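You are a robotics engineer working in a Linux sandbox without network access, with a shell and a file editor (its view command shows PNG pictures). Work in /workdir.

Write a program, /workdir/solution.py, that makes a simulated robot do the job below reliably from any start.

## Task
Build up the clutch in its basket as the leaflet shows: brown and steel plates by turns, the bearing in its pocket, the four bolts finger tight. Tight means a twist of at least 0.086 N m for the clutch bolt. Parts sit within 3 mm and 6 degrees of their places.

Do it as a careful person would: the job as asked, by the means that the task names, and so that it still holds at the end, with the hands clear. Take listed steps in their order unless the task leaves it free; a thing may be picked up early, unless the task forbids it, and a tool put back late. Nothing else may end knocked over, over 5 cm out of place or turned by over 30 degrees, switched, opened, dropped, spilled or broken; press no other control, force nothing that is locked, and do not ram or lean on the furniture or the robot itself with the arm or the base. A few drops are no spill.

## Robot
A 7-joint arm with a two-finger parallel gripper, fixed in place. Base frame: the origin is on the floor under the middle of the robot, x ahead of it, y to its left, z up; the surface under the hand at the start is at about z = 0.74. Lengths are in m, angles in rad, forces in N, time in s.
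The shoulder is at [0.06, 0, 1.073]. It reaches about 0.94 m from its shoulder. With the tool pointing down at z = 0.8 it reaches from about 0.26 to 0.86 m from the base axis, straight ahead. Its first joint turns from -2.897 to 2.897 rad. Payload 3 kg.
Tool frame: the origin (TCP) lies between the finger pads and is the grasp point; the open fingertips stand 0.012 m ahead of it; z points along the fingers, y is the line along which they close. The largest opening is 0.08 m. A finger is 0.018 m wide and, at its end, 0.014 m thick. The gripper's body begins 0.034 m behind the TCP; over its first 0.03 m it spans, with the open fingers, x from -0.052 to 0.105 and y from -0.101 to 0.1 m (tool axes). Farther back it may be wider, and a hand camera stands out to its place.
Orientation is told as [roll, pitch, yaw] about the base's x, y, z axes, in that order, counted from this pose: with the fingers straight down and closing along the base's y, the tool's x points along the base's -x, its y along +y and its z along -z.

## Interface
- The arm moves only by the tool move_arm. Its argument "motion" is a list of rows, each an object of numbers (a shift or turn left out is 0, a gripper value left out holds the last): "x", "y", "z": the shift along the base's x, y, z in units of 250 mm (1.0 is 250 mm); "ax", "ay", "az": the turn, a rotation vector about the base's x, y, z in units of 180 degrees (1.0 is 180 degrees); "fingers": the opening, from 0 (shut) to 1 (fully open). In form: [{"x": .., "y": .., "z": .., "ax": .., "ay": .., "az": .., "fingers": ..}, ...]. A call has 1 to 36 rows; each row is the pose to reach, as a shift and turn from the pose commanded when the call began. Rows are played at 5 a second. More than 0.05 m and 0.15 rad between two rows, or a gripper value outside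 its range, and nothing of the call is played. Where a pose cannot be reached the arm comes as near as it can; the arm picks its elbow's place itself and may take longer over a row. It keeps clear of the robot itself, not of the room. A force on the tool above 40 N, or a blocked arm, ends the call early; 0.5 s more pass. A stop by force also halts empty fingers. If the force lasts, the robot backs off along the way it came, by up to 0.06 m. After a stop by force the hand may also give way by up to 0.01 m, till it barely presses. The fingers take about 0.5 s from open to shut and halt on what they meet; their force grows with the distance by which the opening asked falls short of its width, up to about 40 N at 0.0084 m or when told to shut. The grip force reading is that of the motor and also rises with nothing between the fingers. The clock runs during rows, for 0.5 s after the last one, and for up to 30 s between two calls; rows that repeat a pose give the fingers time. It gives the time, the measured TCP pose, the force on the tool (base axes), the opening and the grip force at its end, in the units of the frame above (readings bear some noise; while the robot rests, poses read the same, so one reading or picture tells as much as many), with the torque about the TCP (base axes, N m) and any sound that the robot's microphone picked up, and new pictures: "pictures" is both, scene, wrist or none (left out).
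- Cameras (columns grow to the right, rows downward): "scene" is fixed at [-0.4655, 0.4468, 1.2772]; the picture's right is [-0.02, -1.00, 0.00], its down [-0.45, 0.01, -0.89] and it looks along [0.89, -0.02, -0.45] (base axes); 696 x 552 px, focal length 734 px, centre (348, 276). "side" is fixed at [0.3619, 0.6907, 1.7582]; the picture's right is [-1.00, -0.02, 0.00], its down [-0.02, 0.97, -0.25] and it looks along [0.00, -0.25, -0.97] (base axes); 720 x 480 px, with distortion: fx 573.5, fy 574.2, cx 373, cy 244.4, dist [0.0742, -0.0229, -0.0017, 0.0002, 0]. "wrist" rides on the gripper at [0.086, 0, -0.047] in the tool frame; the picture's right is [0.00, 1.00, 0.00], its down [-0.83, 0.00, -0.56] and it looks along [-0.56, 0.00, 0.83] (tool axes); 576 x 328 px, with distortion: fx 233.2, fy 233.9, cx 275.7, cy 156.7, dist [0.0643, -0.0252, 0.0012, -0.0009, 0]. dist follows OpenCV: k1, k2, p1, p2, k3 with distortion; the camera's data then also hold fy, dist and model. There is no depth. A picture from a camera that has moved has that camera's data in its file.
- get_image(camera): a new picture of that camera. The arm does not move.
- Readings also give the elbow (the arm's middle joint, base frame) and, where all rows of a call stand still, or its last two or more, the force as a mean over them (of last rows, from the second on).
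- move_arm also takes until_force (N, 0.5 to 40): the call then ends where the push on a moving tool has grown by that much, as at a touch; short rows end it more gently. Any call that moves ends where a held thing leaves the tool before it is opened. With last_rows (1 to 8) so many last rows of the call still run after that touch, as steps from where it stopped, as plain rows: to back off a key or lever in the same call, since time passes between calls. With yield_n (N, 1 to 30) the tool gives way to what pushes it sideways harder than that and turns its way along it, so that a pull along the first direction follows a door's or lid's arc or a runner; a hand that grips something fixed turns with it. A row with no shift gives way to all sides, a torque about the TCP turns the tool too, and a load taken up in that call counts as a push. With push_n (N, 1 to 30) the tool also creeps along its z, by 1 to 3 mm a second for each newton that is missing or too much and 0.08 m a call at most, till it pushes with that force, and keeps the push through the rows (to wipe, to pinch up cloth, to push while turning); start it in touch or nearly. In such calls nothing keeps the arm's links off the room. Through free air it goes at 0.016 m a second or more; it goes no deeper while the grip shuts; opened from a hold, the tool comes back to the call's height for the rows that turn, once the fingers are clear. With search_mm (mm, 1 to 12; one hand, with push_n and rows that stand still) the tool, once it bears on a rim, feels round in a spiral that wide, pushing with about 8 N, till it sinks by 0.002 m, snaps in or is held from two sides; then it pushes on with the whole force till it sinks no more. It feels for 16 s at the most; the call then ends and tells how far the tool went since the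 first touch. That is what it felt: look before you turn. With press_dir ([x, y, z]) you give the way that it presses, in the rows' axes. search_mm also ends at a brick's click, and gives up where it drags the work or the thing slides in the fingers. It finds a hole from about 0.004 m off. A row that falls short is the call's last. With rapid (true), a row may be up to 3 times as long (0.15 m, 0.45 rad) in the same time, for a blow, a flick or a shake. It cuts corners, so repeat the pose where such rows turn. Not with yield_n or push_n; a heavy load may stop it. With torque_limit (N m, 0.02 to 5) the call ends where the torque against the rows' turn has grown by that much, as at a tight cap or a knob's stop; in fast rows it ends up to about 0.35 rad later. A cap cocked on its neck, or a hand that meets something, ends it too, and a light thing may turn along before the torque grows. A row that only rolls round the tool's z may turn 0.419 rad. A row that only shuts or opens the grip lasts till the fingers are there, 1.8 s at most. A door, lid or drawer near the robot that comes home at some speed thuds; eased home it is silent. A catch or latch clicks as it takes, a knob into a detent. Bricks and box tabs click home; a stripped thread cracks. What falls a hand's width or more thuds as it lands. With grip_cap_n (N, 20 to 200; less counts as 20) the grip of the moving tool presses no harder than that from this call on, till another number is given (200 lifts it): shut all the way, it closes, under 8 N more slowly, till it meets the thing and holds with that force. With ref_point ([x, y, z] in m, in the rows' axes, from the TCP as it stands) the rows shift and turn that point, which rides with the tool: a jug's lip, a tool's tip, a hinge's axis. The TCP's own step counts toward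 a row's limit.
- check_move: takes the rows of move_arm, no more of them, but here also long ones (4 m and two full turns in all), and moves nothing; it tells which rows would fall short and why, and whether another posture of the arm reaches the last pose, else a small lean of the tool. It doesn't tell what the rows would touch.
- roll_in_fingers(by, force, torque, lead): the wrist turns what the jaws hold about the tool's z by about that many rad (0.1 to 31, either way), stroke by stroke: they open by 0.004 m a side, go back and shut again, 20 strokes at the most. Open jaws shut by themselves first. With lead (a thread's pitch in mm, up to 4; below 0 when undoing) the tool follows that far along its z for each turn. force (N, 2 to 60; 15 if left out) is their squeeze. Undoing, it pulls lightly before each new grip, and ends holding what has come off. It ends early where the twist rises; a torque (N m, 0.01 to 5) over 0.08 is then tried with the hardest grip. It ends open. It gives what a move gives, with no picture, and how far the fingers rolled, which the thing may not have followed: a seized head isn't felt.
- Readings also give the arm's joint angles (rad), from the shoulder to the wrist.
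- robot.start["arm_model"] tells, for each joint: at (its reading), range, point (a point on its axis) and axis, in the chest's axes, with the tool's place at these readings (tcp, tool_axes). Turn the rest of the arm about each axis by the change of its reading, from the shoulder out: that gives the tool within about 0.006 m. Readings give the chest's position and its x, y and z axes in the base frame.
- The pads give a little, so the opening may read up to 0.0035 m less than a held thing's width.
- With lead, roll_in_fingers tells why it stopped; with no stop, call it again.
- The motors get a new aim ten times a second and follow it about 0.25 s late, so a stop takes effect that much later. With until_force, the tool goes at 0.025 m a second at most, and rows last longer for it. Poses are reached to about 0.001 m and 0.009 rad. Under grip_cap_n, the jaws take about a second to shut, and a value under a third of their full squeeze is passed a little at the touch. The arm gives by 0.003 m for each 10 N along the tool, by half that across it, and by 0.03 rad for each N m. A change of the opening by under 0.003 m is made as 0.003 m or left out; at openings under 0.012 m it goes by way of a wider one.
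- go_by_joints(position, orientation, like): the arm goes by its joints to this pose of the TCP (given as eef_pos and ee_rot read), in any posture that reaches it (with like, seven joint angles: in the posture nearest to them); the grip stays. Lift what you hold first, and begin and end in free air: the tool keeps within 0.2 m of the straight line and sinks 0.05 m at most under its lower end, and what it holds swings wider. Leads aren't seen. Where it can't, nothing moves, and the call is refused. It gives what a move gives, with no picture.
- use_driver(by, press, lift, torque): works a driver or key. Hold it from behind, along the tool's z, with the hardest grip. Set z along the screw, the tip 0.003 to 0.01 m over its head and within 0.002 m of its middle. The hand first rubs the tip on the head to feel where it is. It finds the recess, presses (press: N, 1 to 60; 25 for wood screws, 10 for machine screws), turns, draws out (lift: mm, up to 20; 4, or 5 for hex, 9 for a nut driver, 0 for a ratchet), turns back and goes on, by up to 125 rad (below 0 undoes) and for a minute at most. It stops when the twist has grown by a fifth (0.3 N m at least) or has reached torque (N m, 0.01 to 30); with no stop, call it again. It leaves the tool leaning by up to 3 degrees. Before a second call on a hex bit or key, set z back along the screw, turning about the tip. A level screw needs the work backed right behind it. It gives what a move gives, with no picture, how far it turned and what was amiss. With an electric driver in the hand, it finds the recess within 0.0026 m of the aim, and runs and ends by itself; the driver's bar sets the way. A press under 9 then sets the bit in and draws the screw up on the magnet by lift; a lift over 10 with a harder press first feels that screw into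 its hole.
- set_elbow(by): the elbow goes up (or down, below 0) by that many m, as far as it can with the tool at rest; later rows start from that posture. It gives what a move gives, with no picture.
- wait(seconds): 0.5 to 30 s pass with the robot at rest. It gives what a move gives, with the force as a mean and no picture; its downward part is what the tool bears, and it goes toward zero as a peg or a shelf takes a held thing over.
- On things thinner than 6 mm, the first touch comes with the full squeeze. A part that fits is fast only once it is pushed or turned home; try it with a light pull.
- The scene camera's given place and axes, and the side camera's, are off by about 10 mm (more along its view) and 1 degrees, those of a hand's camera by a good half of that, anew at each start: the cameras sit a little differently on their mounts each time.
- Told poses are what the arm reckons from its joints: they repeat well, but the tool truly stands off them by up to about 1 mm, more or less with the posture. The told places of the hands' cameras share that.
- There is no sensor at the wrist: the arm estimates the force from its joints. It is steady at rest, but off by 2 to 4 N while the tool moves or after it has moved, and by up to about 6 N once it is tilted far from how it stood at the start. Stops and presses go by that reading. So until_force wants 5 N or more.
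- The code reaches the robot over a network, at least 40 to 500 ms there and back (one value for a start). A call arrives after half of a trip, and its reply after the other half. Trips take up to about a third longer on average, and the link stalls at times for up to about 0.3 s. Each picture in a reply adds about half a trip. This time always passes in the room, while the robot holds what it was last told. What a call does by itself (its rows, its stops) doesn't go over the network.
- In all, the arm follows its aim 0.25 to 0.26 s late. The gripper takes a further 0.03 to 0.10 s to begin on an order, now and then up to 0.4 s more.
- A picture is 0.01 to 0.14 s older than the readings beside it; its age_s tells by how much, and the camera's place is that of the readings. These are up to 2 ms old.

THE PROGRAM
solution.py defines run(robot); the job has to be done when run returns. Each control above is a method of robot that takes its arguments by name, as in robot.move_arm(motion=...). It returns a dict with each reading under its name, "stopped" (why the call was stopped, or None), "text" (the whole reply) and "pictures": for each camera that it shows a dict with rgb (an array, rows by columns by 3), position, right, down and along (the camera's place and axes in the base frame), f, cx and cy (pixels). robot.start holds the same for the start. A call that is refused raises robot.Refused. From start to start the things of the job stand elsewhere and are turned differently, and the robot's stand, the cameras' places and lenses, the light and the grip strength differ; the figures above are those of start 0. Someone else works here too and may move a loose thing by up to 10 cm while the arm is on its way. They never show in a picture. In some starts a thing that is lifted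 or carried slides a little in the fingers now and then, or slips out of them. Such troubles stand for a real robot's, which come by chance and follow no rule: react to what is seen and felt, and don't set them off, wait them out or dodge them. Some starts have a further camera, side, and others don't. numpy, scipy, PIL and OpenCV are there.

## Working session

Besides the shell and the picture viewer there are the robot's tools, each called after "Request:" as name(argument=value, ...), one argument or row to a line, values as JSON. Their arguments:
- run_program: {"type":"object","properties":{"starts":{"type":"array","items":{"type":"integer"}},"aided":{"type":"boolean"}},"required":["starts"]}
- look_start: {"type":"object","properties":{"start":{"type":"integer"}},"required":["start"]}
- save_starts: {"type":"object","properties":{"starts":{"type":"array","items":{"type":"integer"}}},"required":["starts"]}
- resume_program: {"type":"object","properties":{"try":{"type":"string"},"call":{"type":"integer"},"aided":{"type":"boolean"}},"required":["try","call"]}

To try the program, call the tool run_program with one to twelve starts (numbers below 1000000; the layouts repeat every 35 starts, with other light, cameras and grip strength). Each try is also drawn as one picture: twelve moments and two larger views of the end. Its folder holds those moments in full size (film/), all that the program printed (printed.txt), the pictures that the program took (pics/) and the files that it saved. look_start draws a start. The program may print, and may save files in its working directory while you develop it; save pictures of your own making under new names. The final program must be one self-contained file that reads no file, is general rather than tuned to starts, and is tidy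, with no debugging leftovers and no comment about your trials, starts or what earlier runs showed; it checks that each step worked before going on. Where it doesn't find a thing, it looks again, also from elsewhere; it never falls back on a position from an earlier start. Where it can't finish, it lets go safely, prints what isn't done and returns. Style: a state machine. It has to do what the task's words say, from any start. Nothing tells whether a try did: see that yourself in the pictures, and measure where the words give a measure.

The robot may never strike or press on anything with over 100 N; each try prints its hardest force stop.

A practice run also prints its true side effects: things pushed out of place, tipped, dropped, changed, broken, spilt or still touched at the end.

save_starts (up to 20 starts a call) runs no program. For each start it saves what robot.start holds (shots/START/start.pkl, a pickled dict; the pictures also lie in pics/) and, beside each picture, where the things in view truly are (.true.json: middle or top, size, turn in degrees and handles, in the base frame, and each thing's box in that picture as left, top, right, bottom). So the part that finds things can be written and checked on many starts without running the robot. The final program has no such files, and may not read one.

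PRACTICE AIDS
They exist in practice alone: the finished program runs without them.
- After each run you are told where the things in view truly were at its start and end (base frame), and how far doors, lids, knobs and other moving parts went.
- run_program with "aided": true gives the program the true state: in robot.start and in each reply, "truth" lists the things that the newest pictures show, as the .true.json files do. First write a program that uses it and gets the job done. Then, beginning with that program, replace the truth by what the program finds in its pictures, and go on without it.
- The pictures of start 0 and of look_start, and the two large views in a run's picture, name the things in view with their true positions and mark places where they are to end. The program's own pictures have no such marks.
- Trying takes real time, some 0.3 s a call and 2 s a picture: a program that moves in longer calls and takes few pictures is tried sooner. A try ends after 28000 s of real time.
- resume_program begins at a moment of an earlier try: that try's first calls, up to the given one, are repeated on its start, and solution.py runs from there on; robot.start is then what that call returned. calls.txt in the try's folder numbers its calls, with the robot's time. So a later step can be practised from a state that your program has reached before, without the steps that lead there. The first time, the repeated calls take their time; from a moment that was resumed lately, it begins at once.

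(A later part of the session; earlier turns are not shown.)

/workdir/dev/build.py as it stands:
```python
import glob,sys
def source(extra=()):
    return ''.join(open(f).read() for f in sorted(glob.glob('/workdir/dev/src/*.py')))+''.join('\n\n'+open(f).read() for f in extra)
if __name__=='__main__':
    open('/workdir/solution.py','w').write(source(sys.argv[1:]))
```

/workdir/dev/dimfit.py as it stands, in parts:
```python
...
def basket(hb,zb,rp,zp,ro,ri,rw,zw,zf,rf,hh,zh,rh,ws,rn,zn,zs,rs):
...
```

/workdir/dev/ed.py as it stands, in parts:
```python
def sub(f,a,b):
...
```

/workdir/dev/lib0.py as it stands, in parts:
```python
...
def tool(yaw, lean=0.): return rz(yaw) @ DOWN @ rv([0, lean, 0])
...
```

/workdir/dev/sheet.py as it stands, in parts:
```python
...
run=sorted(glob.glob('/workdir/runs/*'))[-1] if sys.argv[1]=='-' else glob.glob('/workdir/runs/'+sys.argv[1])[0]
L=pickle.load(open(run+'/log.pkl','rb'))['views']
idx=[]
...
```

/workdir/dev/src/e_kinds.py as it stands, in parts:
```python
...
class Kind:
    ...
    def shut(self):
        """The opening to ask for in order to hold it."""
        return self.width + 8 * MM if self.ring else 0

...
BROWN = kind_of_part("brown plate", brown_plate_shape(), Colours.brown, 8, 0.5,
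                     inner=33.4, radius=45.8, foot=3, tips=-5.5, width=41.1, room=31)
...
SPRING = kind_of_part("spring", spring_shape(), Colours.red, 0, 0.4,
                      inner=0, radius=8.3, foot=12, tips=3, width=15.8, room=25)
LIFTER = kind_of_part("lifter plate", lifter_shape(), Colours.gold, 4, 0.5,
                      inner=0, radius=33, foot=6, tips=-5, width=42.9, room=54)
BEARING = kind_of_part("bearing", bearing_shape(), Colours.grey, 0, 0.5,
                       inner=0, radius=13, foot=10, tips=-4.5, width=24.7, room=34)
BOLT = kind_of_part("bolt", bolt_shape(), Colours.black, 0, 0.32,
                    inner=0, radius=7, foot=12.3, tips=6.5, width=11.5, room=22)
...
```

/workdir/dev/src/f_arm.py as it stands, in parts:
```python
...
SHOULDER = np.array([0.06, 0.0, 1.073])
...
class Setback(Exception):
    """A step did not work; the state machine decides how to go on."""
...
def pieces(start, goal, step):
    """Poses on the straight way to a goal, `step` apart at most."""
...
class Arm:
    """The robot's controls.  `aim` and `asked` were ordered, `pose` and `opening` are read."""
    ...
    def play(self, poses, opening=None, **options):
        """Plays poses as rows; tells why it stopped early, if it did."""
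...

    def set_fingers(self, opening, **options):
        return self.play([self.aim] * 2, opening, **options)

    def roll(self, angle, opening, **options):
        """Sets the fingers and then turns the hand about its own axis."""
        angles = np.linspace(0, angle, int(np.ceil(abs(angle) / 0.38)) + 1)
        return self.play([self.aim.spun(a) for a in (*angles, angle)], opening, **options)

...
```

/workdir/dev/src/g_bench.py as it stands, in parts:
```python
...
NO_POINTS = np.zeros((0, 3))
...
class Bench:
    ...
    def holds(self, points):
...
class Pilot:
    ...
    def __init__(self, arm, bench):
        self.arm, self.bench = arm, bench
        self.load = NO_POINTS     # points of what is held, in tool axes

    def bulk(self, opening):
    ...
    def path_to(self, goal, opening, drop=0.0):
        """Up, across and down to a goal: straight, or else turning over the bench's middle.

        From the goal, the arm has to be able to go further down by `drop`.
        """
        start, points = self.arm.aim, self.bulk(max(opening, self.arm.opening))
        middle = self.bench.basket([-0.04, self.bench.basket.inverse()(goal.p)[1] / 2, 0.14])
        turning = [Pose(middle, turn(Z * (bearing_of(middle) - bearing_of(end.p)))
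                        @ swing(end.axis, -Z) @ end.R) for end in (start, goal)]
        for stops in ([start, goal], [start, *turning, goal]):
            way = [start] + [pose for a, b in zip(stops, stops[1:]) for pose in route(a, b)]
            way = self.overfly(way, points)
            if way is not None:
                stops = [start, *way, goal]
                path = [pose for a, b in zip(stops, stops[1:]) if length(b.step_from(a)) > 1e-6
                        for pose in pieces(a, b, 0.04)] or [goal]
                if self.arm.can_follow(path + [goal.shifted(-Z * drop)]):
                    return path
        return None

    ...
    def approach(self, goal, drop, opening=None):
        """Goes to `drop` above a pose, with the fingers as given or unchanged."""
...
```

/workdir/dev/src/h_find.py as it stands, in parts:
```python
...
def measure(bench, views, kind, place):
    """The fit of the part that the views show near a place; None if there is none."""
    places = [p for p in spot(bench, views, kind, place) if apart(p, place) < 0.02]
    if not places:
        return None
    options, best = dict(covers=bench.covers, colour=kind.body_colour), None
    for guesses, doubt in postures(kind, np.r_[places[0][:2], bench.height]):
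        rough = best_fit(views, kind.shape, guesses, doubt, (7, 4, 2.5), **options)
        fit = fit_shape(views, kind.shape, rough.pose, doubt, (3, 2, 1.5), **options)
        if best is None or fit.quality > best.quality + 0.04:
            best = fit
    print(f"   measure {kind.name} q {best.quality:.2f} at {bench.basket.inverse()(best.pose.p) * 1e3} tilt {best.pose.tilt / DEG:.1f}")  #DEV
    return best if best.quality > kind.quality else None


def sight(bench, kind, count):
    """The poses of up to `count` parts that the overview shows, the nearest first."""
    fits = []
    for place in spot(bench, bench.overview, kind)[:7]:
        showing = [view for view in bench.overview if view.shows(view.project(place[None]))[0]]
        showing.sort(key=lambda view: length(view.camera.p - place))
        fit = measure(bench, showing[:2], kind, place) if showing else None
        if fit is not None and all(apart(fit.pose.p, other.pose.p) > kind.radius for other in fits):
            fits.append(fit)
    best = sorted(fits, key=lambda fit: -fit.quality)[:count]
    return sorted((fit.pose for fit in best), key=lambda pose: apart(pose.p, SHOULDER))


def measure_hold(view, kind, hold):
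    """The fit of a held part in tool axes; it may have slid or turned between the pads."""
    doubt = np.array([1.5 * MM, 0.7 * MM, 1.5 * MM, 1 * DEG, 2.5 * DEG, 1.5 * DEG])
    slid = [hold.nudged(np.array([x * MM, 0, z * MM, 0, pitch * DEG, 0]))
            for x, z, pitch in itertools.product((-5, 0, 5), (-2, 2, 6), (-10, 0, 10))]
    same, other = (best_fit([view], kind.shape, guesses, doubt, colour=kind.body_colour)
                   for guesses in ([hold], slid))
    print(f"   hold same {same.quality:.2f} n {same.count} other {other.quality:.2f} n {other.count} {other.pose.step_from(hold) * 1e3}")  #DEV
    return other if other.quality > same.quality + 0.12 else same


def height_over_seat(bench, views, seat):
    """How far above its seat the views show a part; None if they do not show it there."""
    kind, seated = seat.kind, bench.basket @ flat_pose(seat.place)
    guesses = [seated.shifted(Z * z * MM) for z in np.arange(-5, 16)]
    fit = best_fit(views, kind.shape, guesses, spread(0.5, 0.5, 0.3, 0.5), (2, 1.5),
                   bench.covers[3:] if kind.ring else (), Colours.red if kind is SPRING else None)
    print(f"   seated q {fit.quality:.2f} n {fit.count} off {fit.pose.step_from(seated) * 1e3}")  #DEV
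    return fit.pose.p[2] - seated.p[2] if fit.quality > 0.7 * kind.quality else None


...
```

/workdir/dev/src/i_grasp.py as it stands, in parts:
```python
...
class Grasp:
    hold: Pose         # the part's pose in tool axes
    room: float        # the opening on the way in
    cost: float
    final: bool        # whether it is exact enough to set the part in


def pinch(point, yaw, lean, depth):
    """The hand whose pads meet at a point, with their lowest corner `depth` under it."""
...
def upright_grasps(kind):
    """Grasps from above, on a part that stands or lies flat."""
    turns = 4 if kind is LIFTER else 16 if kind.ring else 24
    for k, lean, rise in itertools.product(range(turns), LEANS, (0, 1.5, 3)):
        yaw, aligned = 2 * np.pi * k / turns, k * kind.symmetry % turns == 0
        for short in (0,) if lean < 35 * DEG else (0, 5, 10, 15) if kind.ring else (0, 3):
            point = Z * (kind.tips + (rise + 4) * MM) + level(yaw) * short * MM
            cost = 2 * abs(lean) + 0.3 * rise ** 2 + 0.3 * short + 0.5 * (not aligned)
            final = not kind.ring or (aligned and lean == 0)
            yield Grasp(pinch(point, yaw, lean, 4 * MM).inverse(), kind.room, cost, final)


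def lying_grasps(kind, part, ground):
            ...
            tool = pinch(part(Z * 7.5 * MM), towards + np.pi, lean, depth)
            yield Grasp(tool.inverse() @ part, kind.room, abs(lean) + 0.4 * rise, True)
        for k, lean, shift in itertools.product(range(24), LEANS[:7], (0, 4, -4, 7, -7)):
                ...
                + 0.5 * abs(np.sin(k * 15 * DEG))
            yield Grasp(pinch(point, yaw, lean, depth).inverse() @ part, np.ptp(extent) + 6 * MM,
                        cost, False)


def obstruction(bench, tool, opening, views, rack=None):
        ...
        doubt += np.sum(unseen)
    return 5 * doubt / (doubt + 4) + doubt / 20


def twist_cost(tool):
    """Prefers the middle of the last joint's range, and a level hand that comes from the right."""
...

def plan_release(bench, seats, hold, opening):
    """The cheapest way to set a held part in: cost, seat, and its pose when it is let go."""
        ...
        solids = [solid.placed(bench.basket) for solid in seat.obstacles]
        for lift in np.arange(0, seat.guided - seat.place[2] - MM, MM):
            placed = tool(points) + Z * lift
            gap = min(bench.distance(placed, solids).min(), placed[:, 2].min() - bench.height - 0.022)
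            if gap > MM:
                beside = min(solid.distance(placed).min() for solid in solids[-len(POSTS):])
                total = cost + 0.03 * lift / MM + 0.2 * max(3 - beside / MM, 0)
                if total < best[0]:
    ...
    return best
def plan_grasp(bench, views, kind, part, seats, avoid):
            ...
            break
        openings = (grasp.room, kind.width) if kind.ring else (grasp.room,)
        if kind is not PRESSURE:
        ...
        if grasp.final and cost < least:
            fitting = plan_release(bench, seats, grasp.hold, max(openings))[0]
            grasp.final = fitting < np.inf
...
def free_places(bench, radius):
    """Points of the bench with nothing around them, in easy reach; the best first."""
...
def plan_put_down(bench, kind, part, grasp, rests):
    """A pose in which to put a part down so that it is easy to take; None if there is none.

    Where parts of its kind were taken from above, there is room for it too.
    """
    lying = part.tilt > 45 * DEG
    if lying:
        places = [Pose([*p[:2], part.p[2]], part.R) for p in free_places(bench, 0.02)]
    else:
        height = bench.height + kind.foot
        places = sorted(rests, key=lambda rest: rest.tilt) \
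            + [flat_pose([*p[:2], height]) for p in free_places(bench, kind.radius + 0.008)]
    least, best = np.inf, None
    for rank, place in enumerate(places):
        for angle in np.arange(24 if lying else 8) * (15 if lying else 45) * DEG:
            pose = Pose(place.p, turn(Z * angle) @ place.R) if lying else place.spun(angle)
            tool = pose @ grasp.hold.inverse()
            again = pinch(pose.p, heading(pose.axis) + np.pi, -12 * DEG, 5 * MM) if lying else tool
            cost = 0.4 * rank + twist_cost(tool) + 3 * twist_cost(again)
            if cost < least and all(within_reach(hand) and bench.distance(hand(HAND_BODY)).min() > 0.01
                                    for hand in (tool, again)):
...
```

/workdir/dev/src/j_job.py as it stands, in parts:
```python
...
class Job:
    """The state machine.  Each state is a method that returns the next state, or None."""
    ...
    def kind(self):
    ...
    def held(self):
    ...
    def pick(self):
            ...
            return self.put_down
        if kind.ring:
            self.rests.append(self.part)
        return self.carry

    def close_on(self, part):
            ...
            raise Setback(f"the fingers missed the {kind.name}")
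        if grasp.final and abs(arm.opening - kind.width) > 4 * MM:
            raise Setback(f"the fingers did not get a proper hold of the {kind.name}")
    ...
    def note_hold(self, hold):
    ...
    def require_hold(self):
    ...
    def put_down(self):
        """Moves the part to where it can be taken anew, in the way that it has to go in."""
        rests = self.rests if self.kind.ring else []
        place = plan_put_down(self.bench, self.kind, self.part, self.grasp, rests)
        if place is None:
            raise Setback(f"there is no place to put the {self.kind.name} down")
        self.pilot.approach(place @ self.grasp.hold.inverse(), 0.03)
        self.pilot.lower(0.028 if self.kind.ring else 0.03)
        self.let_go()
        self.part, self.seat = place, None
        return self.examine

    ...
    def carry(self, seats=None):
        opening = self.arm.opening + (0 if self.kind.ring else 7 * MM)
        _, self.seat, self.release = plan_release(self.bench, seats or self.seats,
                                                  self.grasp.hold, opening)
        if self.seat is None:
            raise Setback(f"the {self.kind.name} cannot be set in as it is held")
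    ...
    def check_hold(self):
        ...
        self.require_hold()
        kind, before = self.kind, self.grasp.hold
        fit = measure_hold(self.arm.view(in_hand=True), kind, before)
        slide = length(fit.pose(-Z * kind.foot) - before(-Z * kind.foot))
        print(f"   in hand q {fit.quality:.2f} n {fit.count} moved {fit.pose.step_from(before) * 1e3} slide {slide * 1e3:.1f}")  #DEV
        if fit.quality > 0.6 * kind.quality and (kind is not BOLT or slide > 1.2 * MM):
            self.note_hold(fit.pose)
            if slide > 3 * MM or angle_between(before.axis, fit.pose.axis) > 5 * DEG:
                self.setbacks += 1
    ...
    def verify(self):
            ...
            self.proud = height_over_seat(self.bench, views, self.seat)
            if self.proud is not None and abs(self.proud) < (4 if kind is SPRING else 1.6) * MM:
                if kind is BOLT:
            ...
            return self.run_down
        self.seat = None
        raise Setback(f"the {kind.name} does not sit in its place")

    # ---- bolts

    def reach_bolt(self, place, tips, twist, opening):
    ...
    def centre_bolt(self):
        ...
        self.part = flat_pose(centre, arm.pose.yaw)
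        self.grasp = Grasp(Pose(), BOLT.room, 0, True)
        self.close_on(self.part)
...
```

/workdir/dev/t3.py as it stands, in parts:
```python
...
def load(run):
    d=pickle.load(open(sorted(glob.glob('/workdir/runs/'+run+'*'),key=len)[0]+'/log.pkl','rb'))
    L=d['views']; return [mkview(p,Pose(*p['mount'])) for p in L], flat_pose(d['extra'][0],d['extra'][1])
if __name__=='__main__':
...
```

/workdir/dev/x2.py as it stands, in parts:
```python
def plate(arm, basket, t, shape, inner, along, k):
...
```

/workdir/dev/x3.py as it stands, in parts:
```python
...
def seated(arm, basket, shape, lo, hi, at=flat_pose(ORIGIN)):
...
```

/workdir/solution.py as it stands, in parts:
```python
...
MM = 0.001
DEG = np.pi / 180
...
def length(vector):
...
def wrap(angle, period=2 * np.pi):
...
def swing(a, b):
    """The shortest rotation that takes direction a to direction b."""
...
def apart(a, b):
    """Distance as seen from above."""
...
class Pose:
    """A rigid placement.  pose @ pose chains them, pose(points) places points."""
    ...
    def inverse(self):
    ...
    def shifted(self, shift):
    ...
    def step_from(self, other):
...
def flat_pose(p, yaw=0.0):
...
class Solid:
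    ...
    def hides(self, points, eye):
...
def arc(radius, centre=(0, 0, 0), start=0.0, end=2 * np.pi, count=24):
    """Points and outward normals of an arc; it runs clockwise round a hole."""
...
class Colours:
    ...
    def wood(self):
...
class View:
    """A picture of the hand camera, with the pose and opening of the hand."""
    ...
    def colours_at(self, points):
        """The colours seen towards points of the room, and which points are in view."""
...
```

```bash
cd /workdir/dev; python3 - <<'E'
from ed import sub
# kinds
sub('e_kinds.py','''        return self.width + 8 * MM if self.ring else 0''','''        return 50 * MM if self.ring else 0''')
sub('e_kinds.py','Colours.gold, 4, 0.5,','Colours.gold, 4, 0.6,')
sub('e_kinds.py','Colours.grey, 0, 0.5,','Colours.grey, 0, 0.55,')
# arm
sub('f_arm.py','''    def set_fingers(self, opening, **options):
        return self.play([self.aim] * 2, opening, **options)
''','''    def set_fingers(self, opening):
        """Sets the fingers, once more if a stop has halted them."""
        if self.play([self.aim] * 2, opening) and self.play([self.aim] * 2, opening):
            raise Setback(f"the fingers were stopped: {self.reply['stopped']}")
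''')
sub('f_arm.py','''    def roll(self, angle, opening, **options):''','''    def roll(self, angle, opening):''')
sub('f_arm.py','''for a in (*angles, angle)], opening, **options)''','''for a in (*angles, angle)], opening)''')
# pilot
sub('g_bench.py','''        self.load = NO_POINTS     # points of what is held, in tool axes
''','''        self.load = NO_POINTS     # points of what is held, in tool axes
''')
sub('g_bench.py','''                path = [pose for a, b in zip(stops, stops[1:]) if length(b.step_from(a)) > 1e-6
                        for pose in pieces(a, b, 0.04)] or [goal]''','''                step = 0.02 if len(self.load) else 0.04
                path = [pose for a, b in zip(stops, stops[1:]) if length(b.step_from(a)) > 1e-6
                        for pose in pieces(a, b, step)] or [goal]''')
# find
sub('h_find.py','''    return best if best.quality > kind.quality else None
''','''    on_the_bench = bench.holds(best.pose.p + bench.basket.R[:, 0] * kind.radius / 2)
    return best if best.quality > kind.quality and on_the_bench else None
''')
sub('h_find.py','''that the overview shows, the nearest first."""''','''that the overview shows, the easiest first."""''')
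sub('h_find.py','''key=lambda pose: apart(pose.p, SHOULDER))''','''
                  key=lambda pose: apart(pose.p, SHOULDER) + 0.15 * (pose.tilt > 3 * DEG))''')
sub('h_find.py','''    return other if other.quality > same.quality + 0.12 else same
''','''    return other if same.quality < 0.95 * kind.quality and other.quality > same.quality + 0.15 else same
''')
sub('h_find.py','''    return fit.pose.p[2] - seated.p[2] if fit.quality > 0.7 * kind.quality else None
''','''    if kind.ring and face_likeness(bench, views, kind, seated) < 0.0:
        return None
    return fit.pose.p[2] - seated.p[2] if fit.quality > 0.75 * kind.quality else None


def face_likeness(bench, views, kind, pose):
    """How far the face of a plate in the basket has the colour of its kind."""
    face, likeness = pose(arc(39.5 * MM, count=48)[:, 0]), []
    for view in views:
        colours, seen = view.colours_at(face)
        for solid in bench.covers[3:]:
            seen &= ~solid.hides(face, view.camera.p)
        likeness += list((colours.wood() if kind is BROWN else 1 - colours.wood())[seen])
    print(f"   face {np.mean(likeness or [0]):.2f} n {len(likeness)}")  #DEV
    return np.mean(likeness or [0])
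''')
# planning
sub('i_grasp.py','''    room: float        # the opening on the way in
    cost''','''    room: float        # the opening on the way in
    width: float       # the opening at which the fingers meet the part
    cost''')
sub('i_grasp.py','''    turns = 4 if kind is LIFTER else 16 if kind.ring else 24
''','''    turns = 8 if kind is LIFTER else 16 if kind.ring else 24
''')
sub('i_grasp.py','''        for short in (0,) if lean''','''        room, width, final = kind.room, kind.width, True
        if kind.ring:
            final = aligned and lean == 0
            width = width if final else 42 * MM
        elif kind is LIFTER:       # between its arms, or else over their ends
            room, width, final = (room, width, abs(lean) < 15 * DEG) if aligned else (0.078, 0.068, True)
        for short in (0,) if lean''')
sub('i_grasp.py','''            final = not kind.ring or (aligned and lean == 0)
            yield Grasp(pinch(point, yaw, lean, 4 * MM).inverse(), kind.room, cost, final)''','''            yield Grasp(pinch(point, yaw, lean, 4 * MM).inverse(), room, width, cost, final)''')
sub('i_grasp.py','''Grasp(tool.inverse() @ part, kind.room, abs(lean)''','''Grasp(tool.inverse() @ part, kind.room, kind.width, abs(lean)''')
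sub('i_grasp.py','''np.ptp(extent) + 6 * MM,
                        cost, False)''','''np.ptp(extent) + 6 * MM,
                        np.ptp(extent), cost, False)''')
sub('i_grasp.py','''    return 5 * doubt / (doubt + 4) + doubt / 20''','''    return 8 * doubt / (doubt + 4) + doubt / 20''')
sub('i_grasp.py','''def plan_release(bench, seats, hold, opening):''','''def plan_release(bench, seats, hold, opening, margin):''')
sub('i_grasp.py','''            if gap > MM:
                beside''','''            if gap > margin:
                beside''')
sub('i_grasp.py','''        for lift in np.arange(0, seat.guided - seat.place[2] - MM, MM):''','''        for lift in np.arange(0, seat.guided - seat.place[2] - margin, MM):''')
sub('i_grasp.py','''total = cost + 0.03 * lift / MM + 0.2 * max(3 - beside / MM, 0)''','''total = cost + 0.03 * lift / MM + 0.2 * max(3 - beside / MM, 0)''')
sub('i_grasp.py','''        openings = (grasp.room, kind.width) if''','''        openings = (grasp.room, grasp.width) if''')
sub('i_grasp.py','''grasp.hold, max(openings))[0]''','''grasp.hold, max(openings), MM)[0]''')
sub('i_grasp.py','''        places = [Pose([*p[:2], part.p[2]], part.R) for p in free_places(bench, 0.02)]
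    else:
        height = bench.height + kind.foot
        places = sorted(rests, key=lambda rest: rest.tilt) \\
            + [flat_pose([*p[:2], height]) for p in free_places(bench, kind.radius + 0.008)]
    least, best = np.inf, None
    for rank, place in enumerate(places):
''','''        places = [Pose([*p[:2], part.p[2]], part.R) for p in free_places(bench, 0.02)]
    else:
        places = [flat_pose([*p[:2], bench.height + kind.foot], part.yaw)
                  for p in free_places(bench, kind.radius + 0.008)]
    choices = [(0.4 * rank + kind.ring, place) for rank, place in enumerate(places)]
    if kind.ring:
        choices += [(5 * rest.tilt, Pose(rest(Z * kind.foot), swing(part.axis, rest.axis) @ part.R))
                    for rest in rests]
    least, best = np.inf, None
    for demerit, place in choices:
''')
sub('i_grasp.py','''            cost = 0.4 * rank + twist_cost(tool) + 3 * twist_cost(again)
''','''            way = np.linspace(part.p, pose.p, 20)
            cost = demerit + twist_cost(tool) + 3 * twist_cost(again) * lying + 0.5 * abs(wrap(angle)) * kind.ring \\
                + 5 * apart(part.p, pose.p) + 2 * (apart(way, bench.basket.p).min() < 0.06 + kind.radius / 2)
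''')
sub('i_grasp.py','''    Where parts of its kind were taken from above, there is room for it too.
''','''    It should be near, and not across the basket.  Where plates lay, there is room for a plate.
''')
# job
sub('j_job.py','''        if kind.ring:
            self.rests.append(self.part)
''','''        if kind.ring:
            self.rests.append(self.part.shifted(-self.part.axis * kind.foot))
''')
sub('j_job.py','''abs(arm.opening - kind.width) > 4 * MM:''','''abs(arm.opening - grasp.width) > 4 * MM:''')
sub('j_job.py','''        rests = self.rests if self.kind.ring else []
        place = plan_put_down(self.bench, self.kind, self.part, self.grasp, rests)
''','''        place = plan_put_down(self.bench, self.kind, self.held, self.part, self.grasp, self.rests)
''' if 0 else '''        place = plan_put_down(self.bench, self.kind, self.part, self.grasp, self.rests)
''')
sub('j_job.py','''        self.pilot.approach(place @ self.grasp.hold.inverse(), 0.03)
''','''        self.seat = None
        self.pilot.approach(place @ self.grasp.hold.inverse(), 0.03)
        self.require_hold()
        self.rests = [rest for rest in self.rests if apart(rest.p, place.p) > 2 * self.kind.radius]
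''')
sub('j_job.py','''        self.part, self.seat = place, None
        return self.examine''','''        self.part = place
        return self.examine''')
sub('j_job.py','''        _, self.seat, self.release = plan_release(self.bench, seats or self.seats,
                                                  self.grasp.hold, opening)
''','''        for margin in (MM, 0):
            _, self.seat, self.release = plan_release(self.bench, seats or self.seats,
                                                      self.grasp.hold, opening, margin)
            if self.seat is not None:
                break
''')
sub('j_job.py','''        kind, before = self.kind, self.grasp.hold
        fit = measure_hold''','''        kind, before = self.kind, self.grasp.hold
        if kind is BOLT:          # too dark against the fingers: its way in has to tell
            return self.set_in
        fit = measure_hold''')
sub('j_job.py','''        if fit.quality > 0.6 * kind.quality and (kind is not BOLT or slide > 1.2 * MM):
            self.note_hold(fit.pose)
''','''        if fit.quality < 0.6 * kind.quality:
            raise Setback(f"the {kind.name} sits askew in the fingers")
        if slide > 0.07 * kind.radius * (kind.radius < 0.02) + 0.5 * MM * (kind.radius < 0.02):
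            self.note_hold(fit.pose)
'''.replace("slide > 0.07 * kind.radius * (kind.radius < 0.02) + 0.5 * MM * (kind.radius < 0.02)","kind.radius > 20 * MM or slide > 1.3 * MM"))
sub('j_job.py','''abs(self.proud) < (4 if kind is SPRING else 1.6) * MM:''','''abs(self.proud) < (1.6 if kind.ring else 2.5) * MM:''')
sub('j_job.py','''Grasp(Pose(), BOLT.room, 0, True)''','''Grasp(Pose(), BOLT.room, BOLT.width, 0, True)''')
E
cat > log.py <<'E'
import pickle, time, traceback
LOG = []; T0 = time.time()
_out = open('log.txt', 'w')
say = print
def print(*a):
    say(*a, file=_out); _out.flush()
    if str(a[0]).startswith(('Setback', 'Not done', 'The ')): say(str(a[0]).split('; the comm')[0][:150], '(t %.0f)' % JOB.arm.reply['t'])
_view, _play = Arm.view, Arm.play
def _logged_view(self, in_hand=False):
    r = self.robot.get_image(camera="wrist")
    picture = r["pictures"]["wrist"]
    jpg = cv2.imencode('.jpg', picture['rgb'], [cv2.IMWRITE_JPEG_QUALITY, 95, cv2.IMWRITE_JPEG_SAMPLING_FACTOR, cv2.IMWRITE_JPEG_SAMPLING_FACTOR_444])[1]
    LOG.append(dict(picture, rgb=None, jpg=jpg, p=self.pose.p, R=self.pose.R, w=self.opening, truth=r.get('truth'), q=self.reply['joint angles'], t=self.reply['t'], mount=(self.mount.p, self.mount.R),
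                    hold=in_hand and (JOB.kind.name, JOB.grasp.hold.p, JOB.grasp.hold.R)))
    print('   [view %d]' % (len(LOG) - 1))
    return View(picture, Pose() if in_hand else self.pose, self.opening, self.mount)
def _logged_play(self, poses, opening=None, **options):
    stop = _play(self, poses, opening, **options)
    r = self.reply
    print('   [t %.1f real %.0f n%d p %s err %s F %s w %.1f g %.0f %s %s]' % (r['t'], time.time() - T0, len(poses), np.round(self.pose.p * 1e3, 1), np.round(self.pose.step_from(poses[-1]) * 1e3, 1), r['ft_force'] + r['ft_torque'][2:], self.opening * 1e3, r['grasp_force'], stop or '', {k: v for k, v in r.items() if k not in KEYS and k != 'mean force'} or ''))
    return stop
KEYS = {'stopped', 'text', 't', 'eef_pos', 'ee_rot', 'ft_force', 'ft_torque', 'gripper_width', 'grasp_force', 'joint angles', 'elbow', 'chest position', 'chest axes', 'pictures', 'truth', "joints allow a turn about the tool's z of", 'arm_model', 'stops so far'}
Arm.view, Arm.play = _logged_view, _logged_play
MIDDLE = {'brown plate': -1.5, 'steel plate': -1, 'pressure plate': 4, 'spring': 0, 'lifter plate': -3, 'bearing': -5, 'bolt': -0.9}
def _truth_of(job):
    truth = LOG[-1]['truth']
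    if not truth: return
    truth = truth if isinstance(truth, list) else sum((list(v) for v in truth.values()), [])
    mid = job.held(Z * MIDDLE[job.kind.name] * MM)
    near = min(truth, key=lambda x: length(np.array(x['centre']) - mid) + (job.kind.name.split()[0].replace('brown', 'friction') not in x['name']))
    d = np.array(near['centre']) - mid
    if length(d) < 0.02: print('   truly', job.kind.name, 'off', job.arm.pose.R.T @ d * 1e3, 'tilt', near.get('tilt', 0), 'thought %.0f' % (job.held.tilt / DEG))
_check_hold = Job.check_hold
def check_hold(self):
    self.arm.view(in_hand=True); _truth_of(self)
    return _check_hold(self)
Job.check_hold = check_hold
np.set_printoptions(suppress=True, linewidth=200, precision=2)
def dump(extra=None):
    pickle.dump(dict(views=LOG, extra=extra), open('log.pkl', 'wb'))
def run(robot):
    global JOB
    JOB = job = Job(robot)
    t0 = time.time()
    try:
        job.run()
    except Exception:
        print(traceback.format_exc()); say(traceback.format_exc()[-600:])
    finally:
        print('real time %.0f' % (time.time() - t0))
        dump(job.bench and (job.bench.basket.p, job.bench.basket.yaw, job.arm.mount.p, job.arm.mount.R))
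E
cat >> common.py <<'E'
def unpack(d):
    for p in d['views']:
        if p.get('rgb') is None: p['rgb']=cv2.imdecode(p['jpg'],cv2.IMREAD_COLOR)
    return d
E
sed -i "s|L=pickle.load(open(run+'/log.pkl','rb'))\['views'\]|L=unpack(pickle.load(open(run+'/log.pkl','rb')))['views']|" sheet.py
sed -i "s|    L=d\['views'\]; return|    L=unpack(d)['views']; return|" t3.py
python3 build.py log.py; python3 -c "
import cv2; print(cv2.IMWRITE_JPEG_SAMPLING_FACTOR_444)"; cat t14.py | head -40; python3 -m pyflakes /workdir/solution.py 2>&1 | head
```

```text
1118481
from t7 import *
import time,re,_all,sys
out=[]
_all.print=lambda a:out.append(a) if 'grasp' in a else None
for s in map(int,sys.argv[1:]) if sys.argv[1:] else RUNS:
    bench=bench_of(s); print(s); rests=[]
    for k in (BROWN,STEEL,PRESSURE,SPRING,LIFTER,BEARING,BOLT):
      P=sight(bench,k,sum(x.kind is k for x in SEATS))
      seats=[x for x in SEATS if x.kind is k]; seats=seats if k is SPRING else [seats[0],BORE] if k is BOLT else seats[:1]
      for p in P:
        V=sorted([v for v in bench.overview if v.shows(v.project(p.p[None]))[0]],key=lambda v:length(v.camera.p-p.p))[:3]
        t0=time.time(); g=plan_grasp(bench,V,k,p,seats,[]); dt=time.time()-t0
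        x=''
        if g and not g.final:
            q=plan_put_down(bench,k,p,g,rests if k.ring else []); x='-> '+(str((bench.basket.inverse()(q.p)[:2]*1e3).round()) if q else 'NONE')
        elif g and k.ring: rests.append(p)
        if not g or not g.final or float(out[-1].split()[2])>1.5 or dt>2:
          print('  ',k.name[:6],(bench.basket.inverse()(p.p)[:2]*1e3).round(),'t%.0f'%(p.tilt/DEG),out[-1][14:].replace('obstruction','ob') if g else 'NONE',x,'%.1fs'%dt)
python3.13: No module named pyflakes
```

```bash
cd /workdir/dev; cat t7.py | head -20; sed -i 's/q=plan_put_down(bench,k,p,g,rests if k.ring else \[\])/q=plan_put_down(bench,k,p,g,rests)/; s/rests.append(p)/rests.append(p.shifted(-p.axis*k.foot))/' t14.py; timeout 550 python3 t14.py 1 12 24 27 2>&1 | cut -c1-170
```

```text
from t3 import *
RUNS={12:'018_start12',15:'018_start15',1:'019_start1',3:'019_start3',4:'019_start4',9:'019_start9',18:'019_start18',24:'019_start24',27:'019_start27',33:'019_start33'}
def bench_of(s):
    V,b=load(RUNS[s]); bench=Bench(b); bench.overview=V[-6:]; bench.find_ends(); return bench
if __name__=='__main__':
  ims=[]
  for s in RUNS:
    bench=bench_of(s)
    plan=Plan(bench.basket.shifted(Z*.011),.27,.3,1.5*MM)
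    acc=0;W=0
    for v in bench.overview:
        px=v.project(plan.points); seen=v.shows(px)
        w=seen*(unit(v.camera.p-plan.points)[...,2].clip(0)**24)+1e-20
        acc=acc+v.sample(v.smooth,px)*w[...,None]*(95/np.exp(v.reference[1]));W=W+w
    im=np.clip(acc/W[...,None],0,255).astype(np.uint8)[::-1,::-1].copy()
    cv2.putText(im,str(s),(3,18),0,.6,(255,255,0),2); ims.append(im)
  save('a',grid(ims,4))
1
   brown  [120. 222.] t0 9.56 own 4.27 final False twist 159 lean 45 r 869 yaw 180 room 31 ob 2.09 tips 10.9 -> [-13. 222.] 0.7s
   steel  [  99. -231.] t0 4.68 own 1.55 final False twist 119 lean 30 r 808 yaw 109 room 26 ob 0.00 tips 6.4 -> [ -11. -198.] 0.6s
   pressu [166.  34.] t0 2.70 own 1.05 final True twist 182 lean 30 r 869 yaw -170 room 34 ob 10.80 tips 10.4  0.4s
   spring [ 187. -101.] t0 4.04 own 1.57 final True twist 196 lean 45 r 880 yaw -165 room 25 ob 1.64 tips 14.8  0.2s
   bolt [-29. -75.] t106 5.88 own 2.70 final False twist 83 lean 10 r 666 yaw 84 room 30 ob 0.11 tips 1.5 -> [-165. -144.] 1.9s
   bolt [ 55. -89.] t101 3.57 own 0.50 final False twist 87 lean 0 r 750 yaw 86 room 30 ob 0.00 tips 1.5 -> [-165. -144.] 0.7s
   bolt [141. -49.] t101 4.31 own 1.15 final False twist 137 lean 30 r 839 yaw 140 room 22 ob 0.00 tips 1.5 -> [-165. -144.] 0.3s
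12
   brown  [-162.   12.] t0 2.17 own 0.00 final True twist 86 lean 0 r 533 yaw 86 room 31 ob 1.42 tips 7.3  1.3s
   brown  [120. 222.] t0 7.10 own 3.75 final False twist 166 lean 30 r 841 yaw 180 room 31 ob 0.14 tips 11.4 -> [ -5. 207.] 0.7s
   steel  [ 170. -165.] t7 8.76 own 5.00 final False twist 195 lean 35 r 873 yaw -175 room 26 ob 0.00 tips 2.0 -> [  -5. -230.] 0.4s
   pressu [156. -36.] t0 2.79 own 1.55 final True twist 185 lean 30 r 853 yaw -179 room 34 ob 11.50 tips 10.8  0.7s
   bolt [-239.  105.] t0 6.86 own 2.00 final True twist 79 lean 38 r 466 yaw 90 room 22 ob 4.28 tips 23.5  2.1s
   bolt [-111. -124.] t110 3.12 own 0.00 final False twist 111 lean 0 r 602 yaw 98 room 21 ob 0.00 tips 1.5 -> [-72. 126.] 1.1s
   bolt [   5. -146.] t101 4.08 own 0.98 final False twist 103 lean 0 r 719 yaw 90 room 30 ob 0.00 tips 1.5 -> [-138.  -87.] 1.1s
   bolt [ 66. -82.] t101 4.07 own 0.98 final False twist 94 lean 0 r 767 yaw 86 room 30 ob 0.00 tips 1.5 -> [-138.  -87.] 0.6s
24
   brown  [120. 222.] t0 4.20 own 1.20 final False twist 49 lean 20 r 808 yaw 67 room 31 ob 0.00 tips 8.4 -> [-13. 222.] 0.5s
   steel  [-141. -265.] t11 4.66 own 1.55 final False twist 108 lean 20 r 554 yaw 83 room 26 ob 0.00 tips 4.6 -> [-147.    0.] 1.6s
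   spring [ 193. -115.] t0 2.41 own 0.70 final True twist 21 lean 20 r 842 yaw 15 room 25 ob 1.16 tips 14.9  0.3s
   bolt [-25. -66.] t111 6.55 own 2.69 final False twist 90 lean 20 r 622 yaw 86 room 24 ob 0.78 tips 1.5 -> [-156.  -99.] 2.5s
   bolt [ 43. -72.] t101 4.64 own 1.56 final False twist 92 lean 10 r 689 yaw 89 room 30 ob 0.00 tips 1.5 -> [-156.  -99.] 1.1s
   bolt [120. -94.] t101 4.03 own 0.98 final False twist 72 lean 20 r 770 yaw 68 room 22 ob 0.00 tips 1.5 -> [-156.  -99.] 0.6s
27
   brown  [164. 196.] t7 5.95 own 2.25 final False twist 162 lean 40 r 873 yaw -178 room 31 ob 0.00 tips 2.4 -> [-12. 221.] 0.5s
   steel  [-161. -202.] t8 4.08 own 1.02 final False twist 13 lean 3 r 489 yaw 5 room 26 ob 0.00 tips 4.8 -> [ -23. -227.] 1.9s
   steel  [ 151. -230.] t9 9.38 own 0.70 final False twist 1 lean 11 r 802 yaw -6 room 26 ob 4.42 tips 4.7 -> [ -23. -227.] 1.2s
   spring [177.  84.] t0 1.54 own 1.33 final True twist 135 lean 38 r 850 yaw 150 room 25 ob 0.00 tips 15.0  0.3s
   bolt [-73. -24.] t101 5.81 own 1.73 final False twist -13 lean 20 r 576 yaw -2 room 30 ob 0.47 tips 1.5 -> [-66. 126.] 3.0s
   bolt [-13. -77.] t104 7.25 own 2.03 final False twist 83 lean 10 r 634 yaw 88 room 22 ob 2.15 tips 1.5 -> [-66. 126.] 3.4s
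   bolt [108. -70.] t101 3.09 own 0.00 final False twist 97 lean 0 r 756 yaw 102 room 21 ob 0.00 tips 1.5 -> [-66. 126.] 0.9s
   bolt [ 175. -128.] t101 1.53 own 0.21 final True twist 43 lean 12 r 813 yaw 43 room 22 ob 0.00 tips 1.0  0.7s
```

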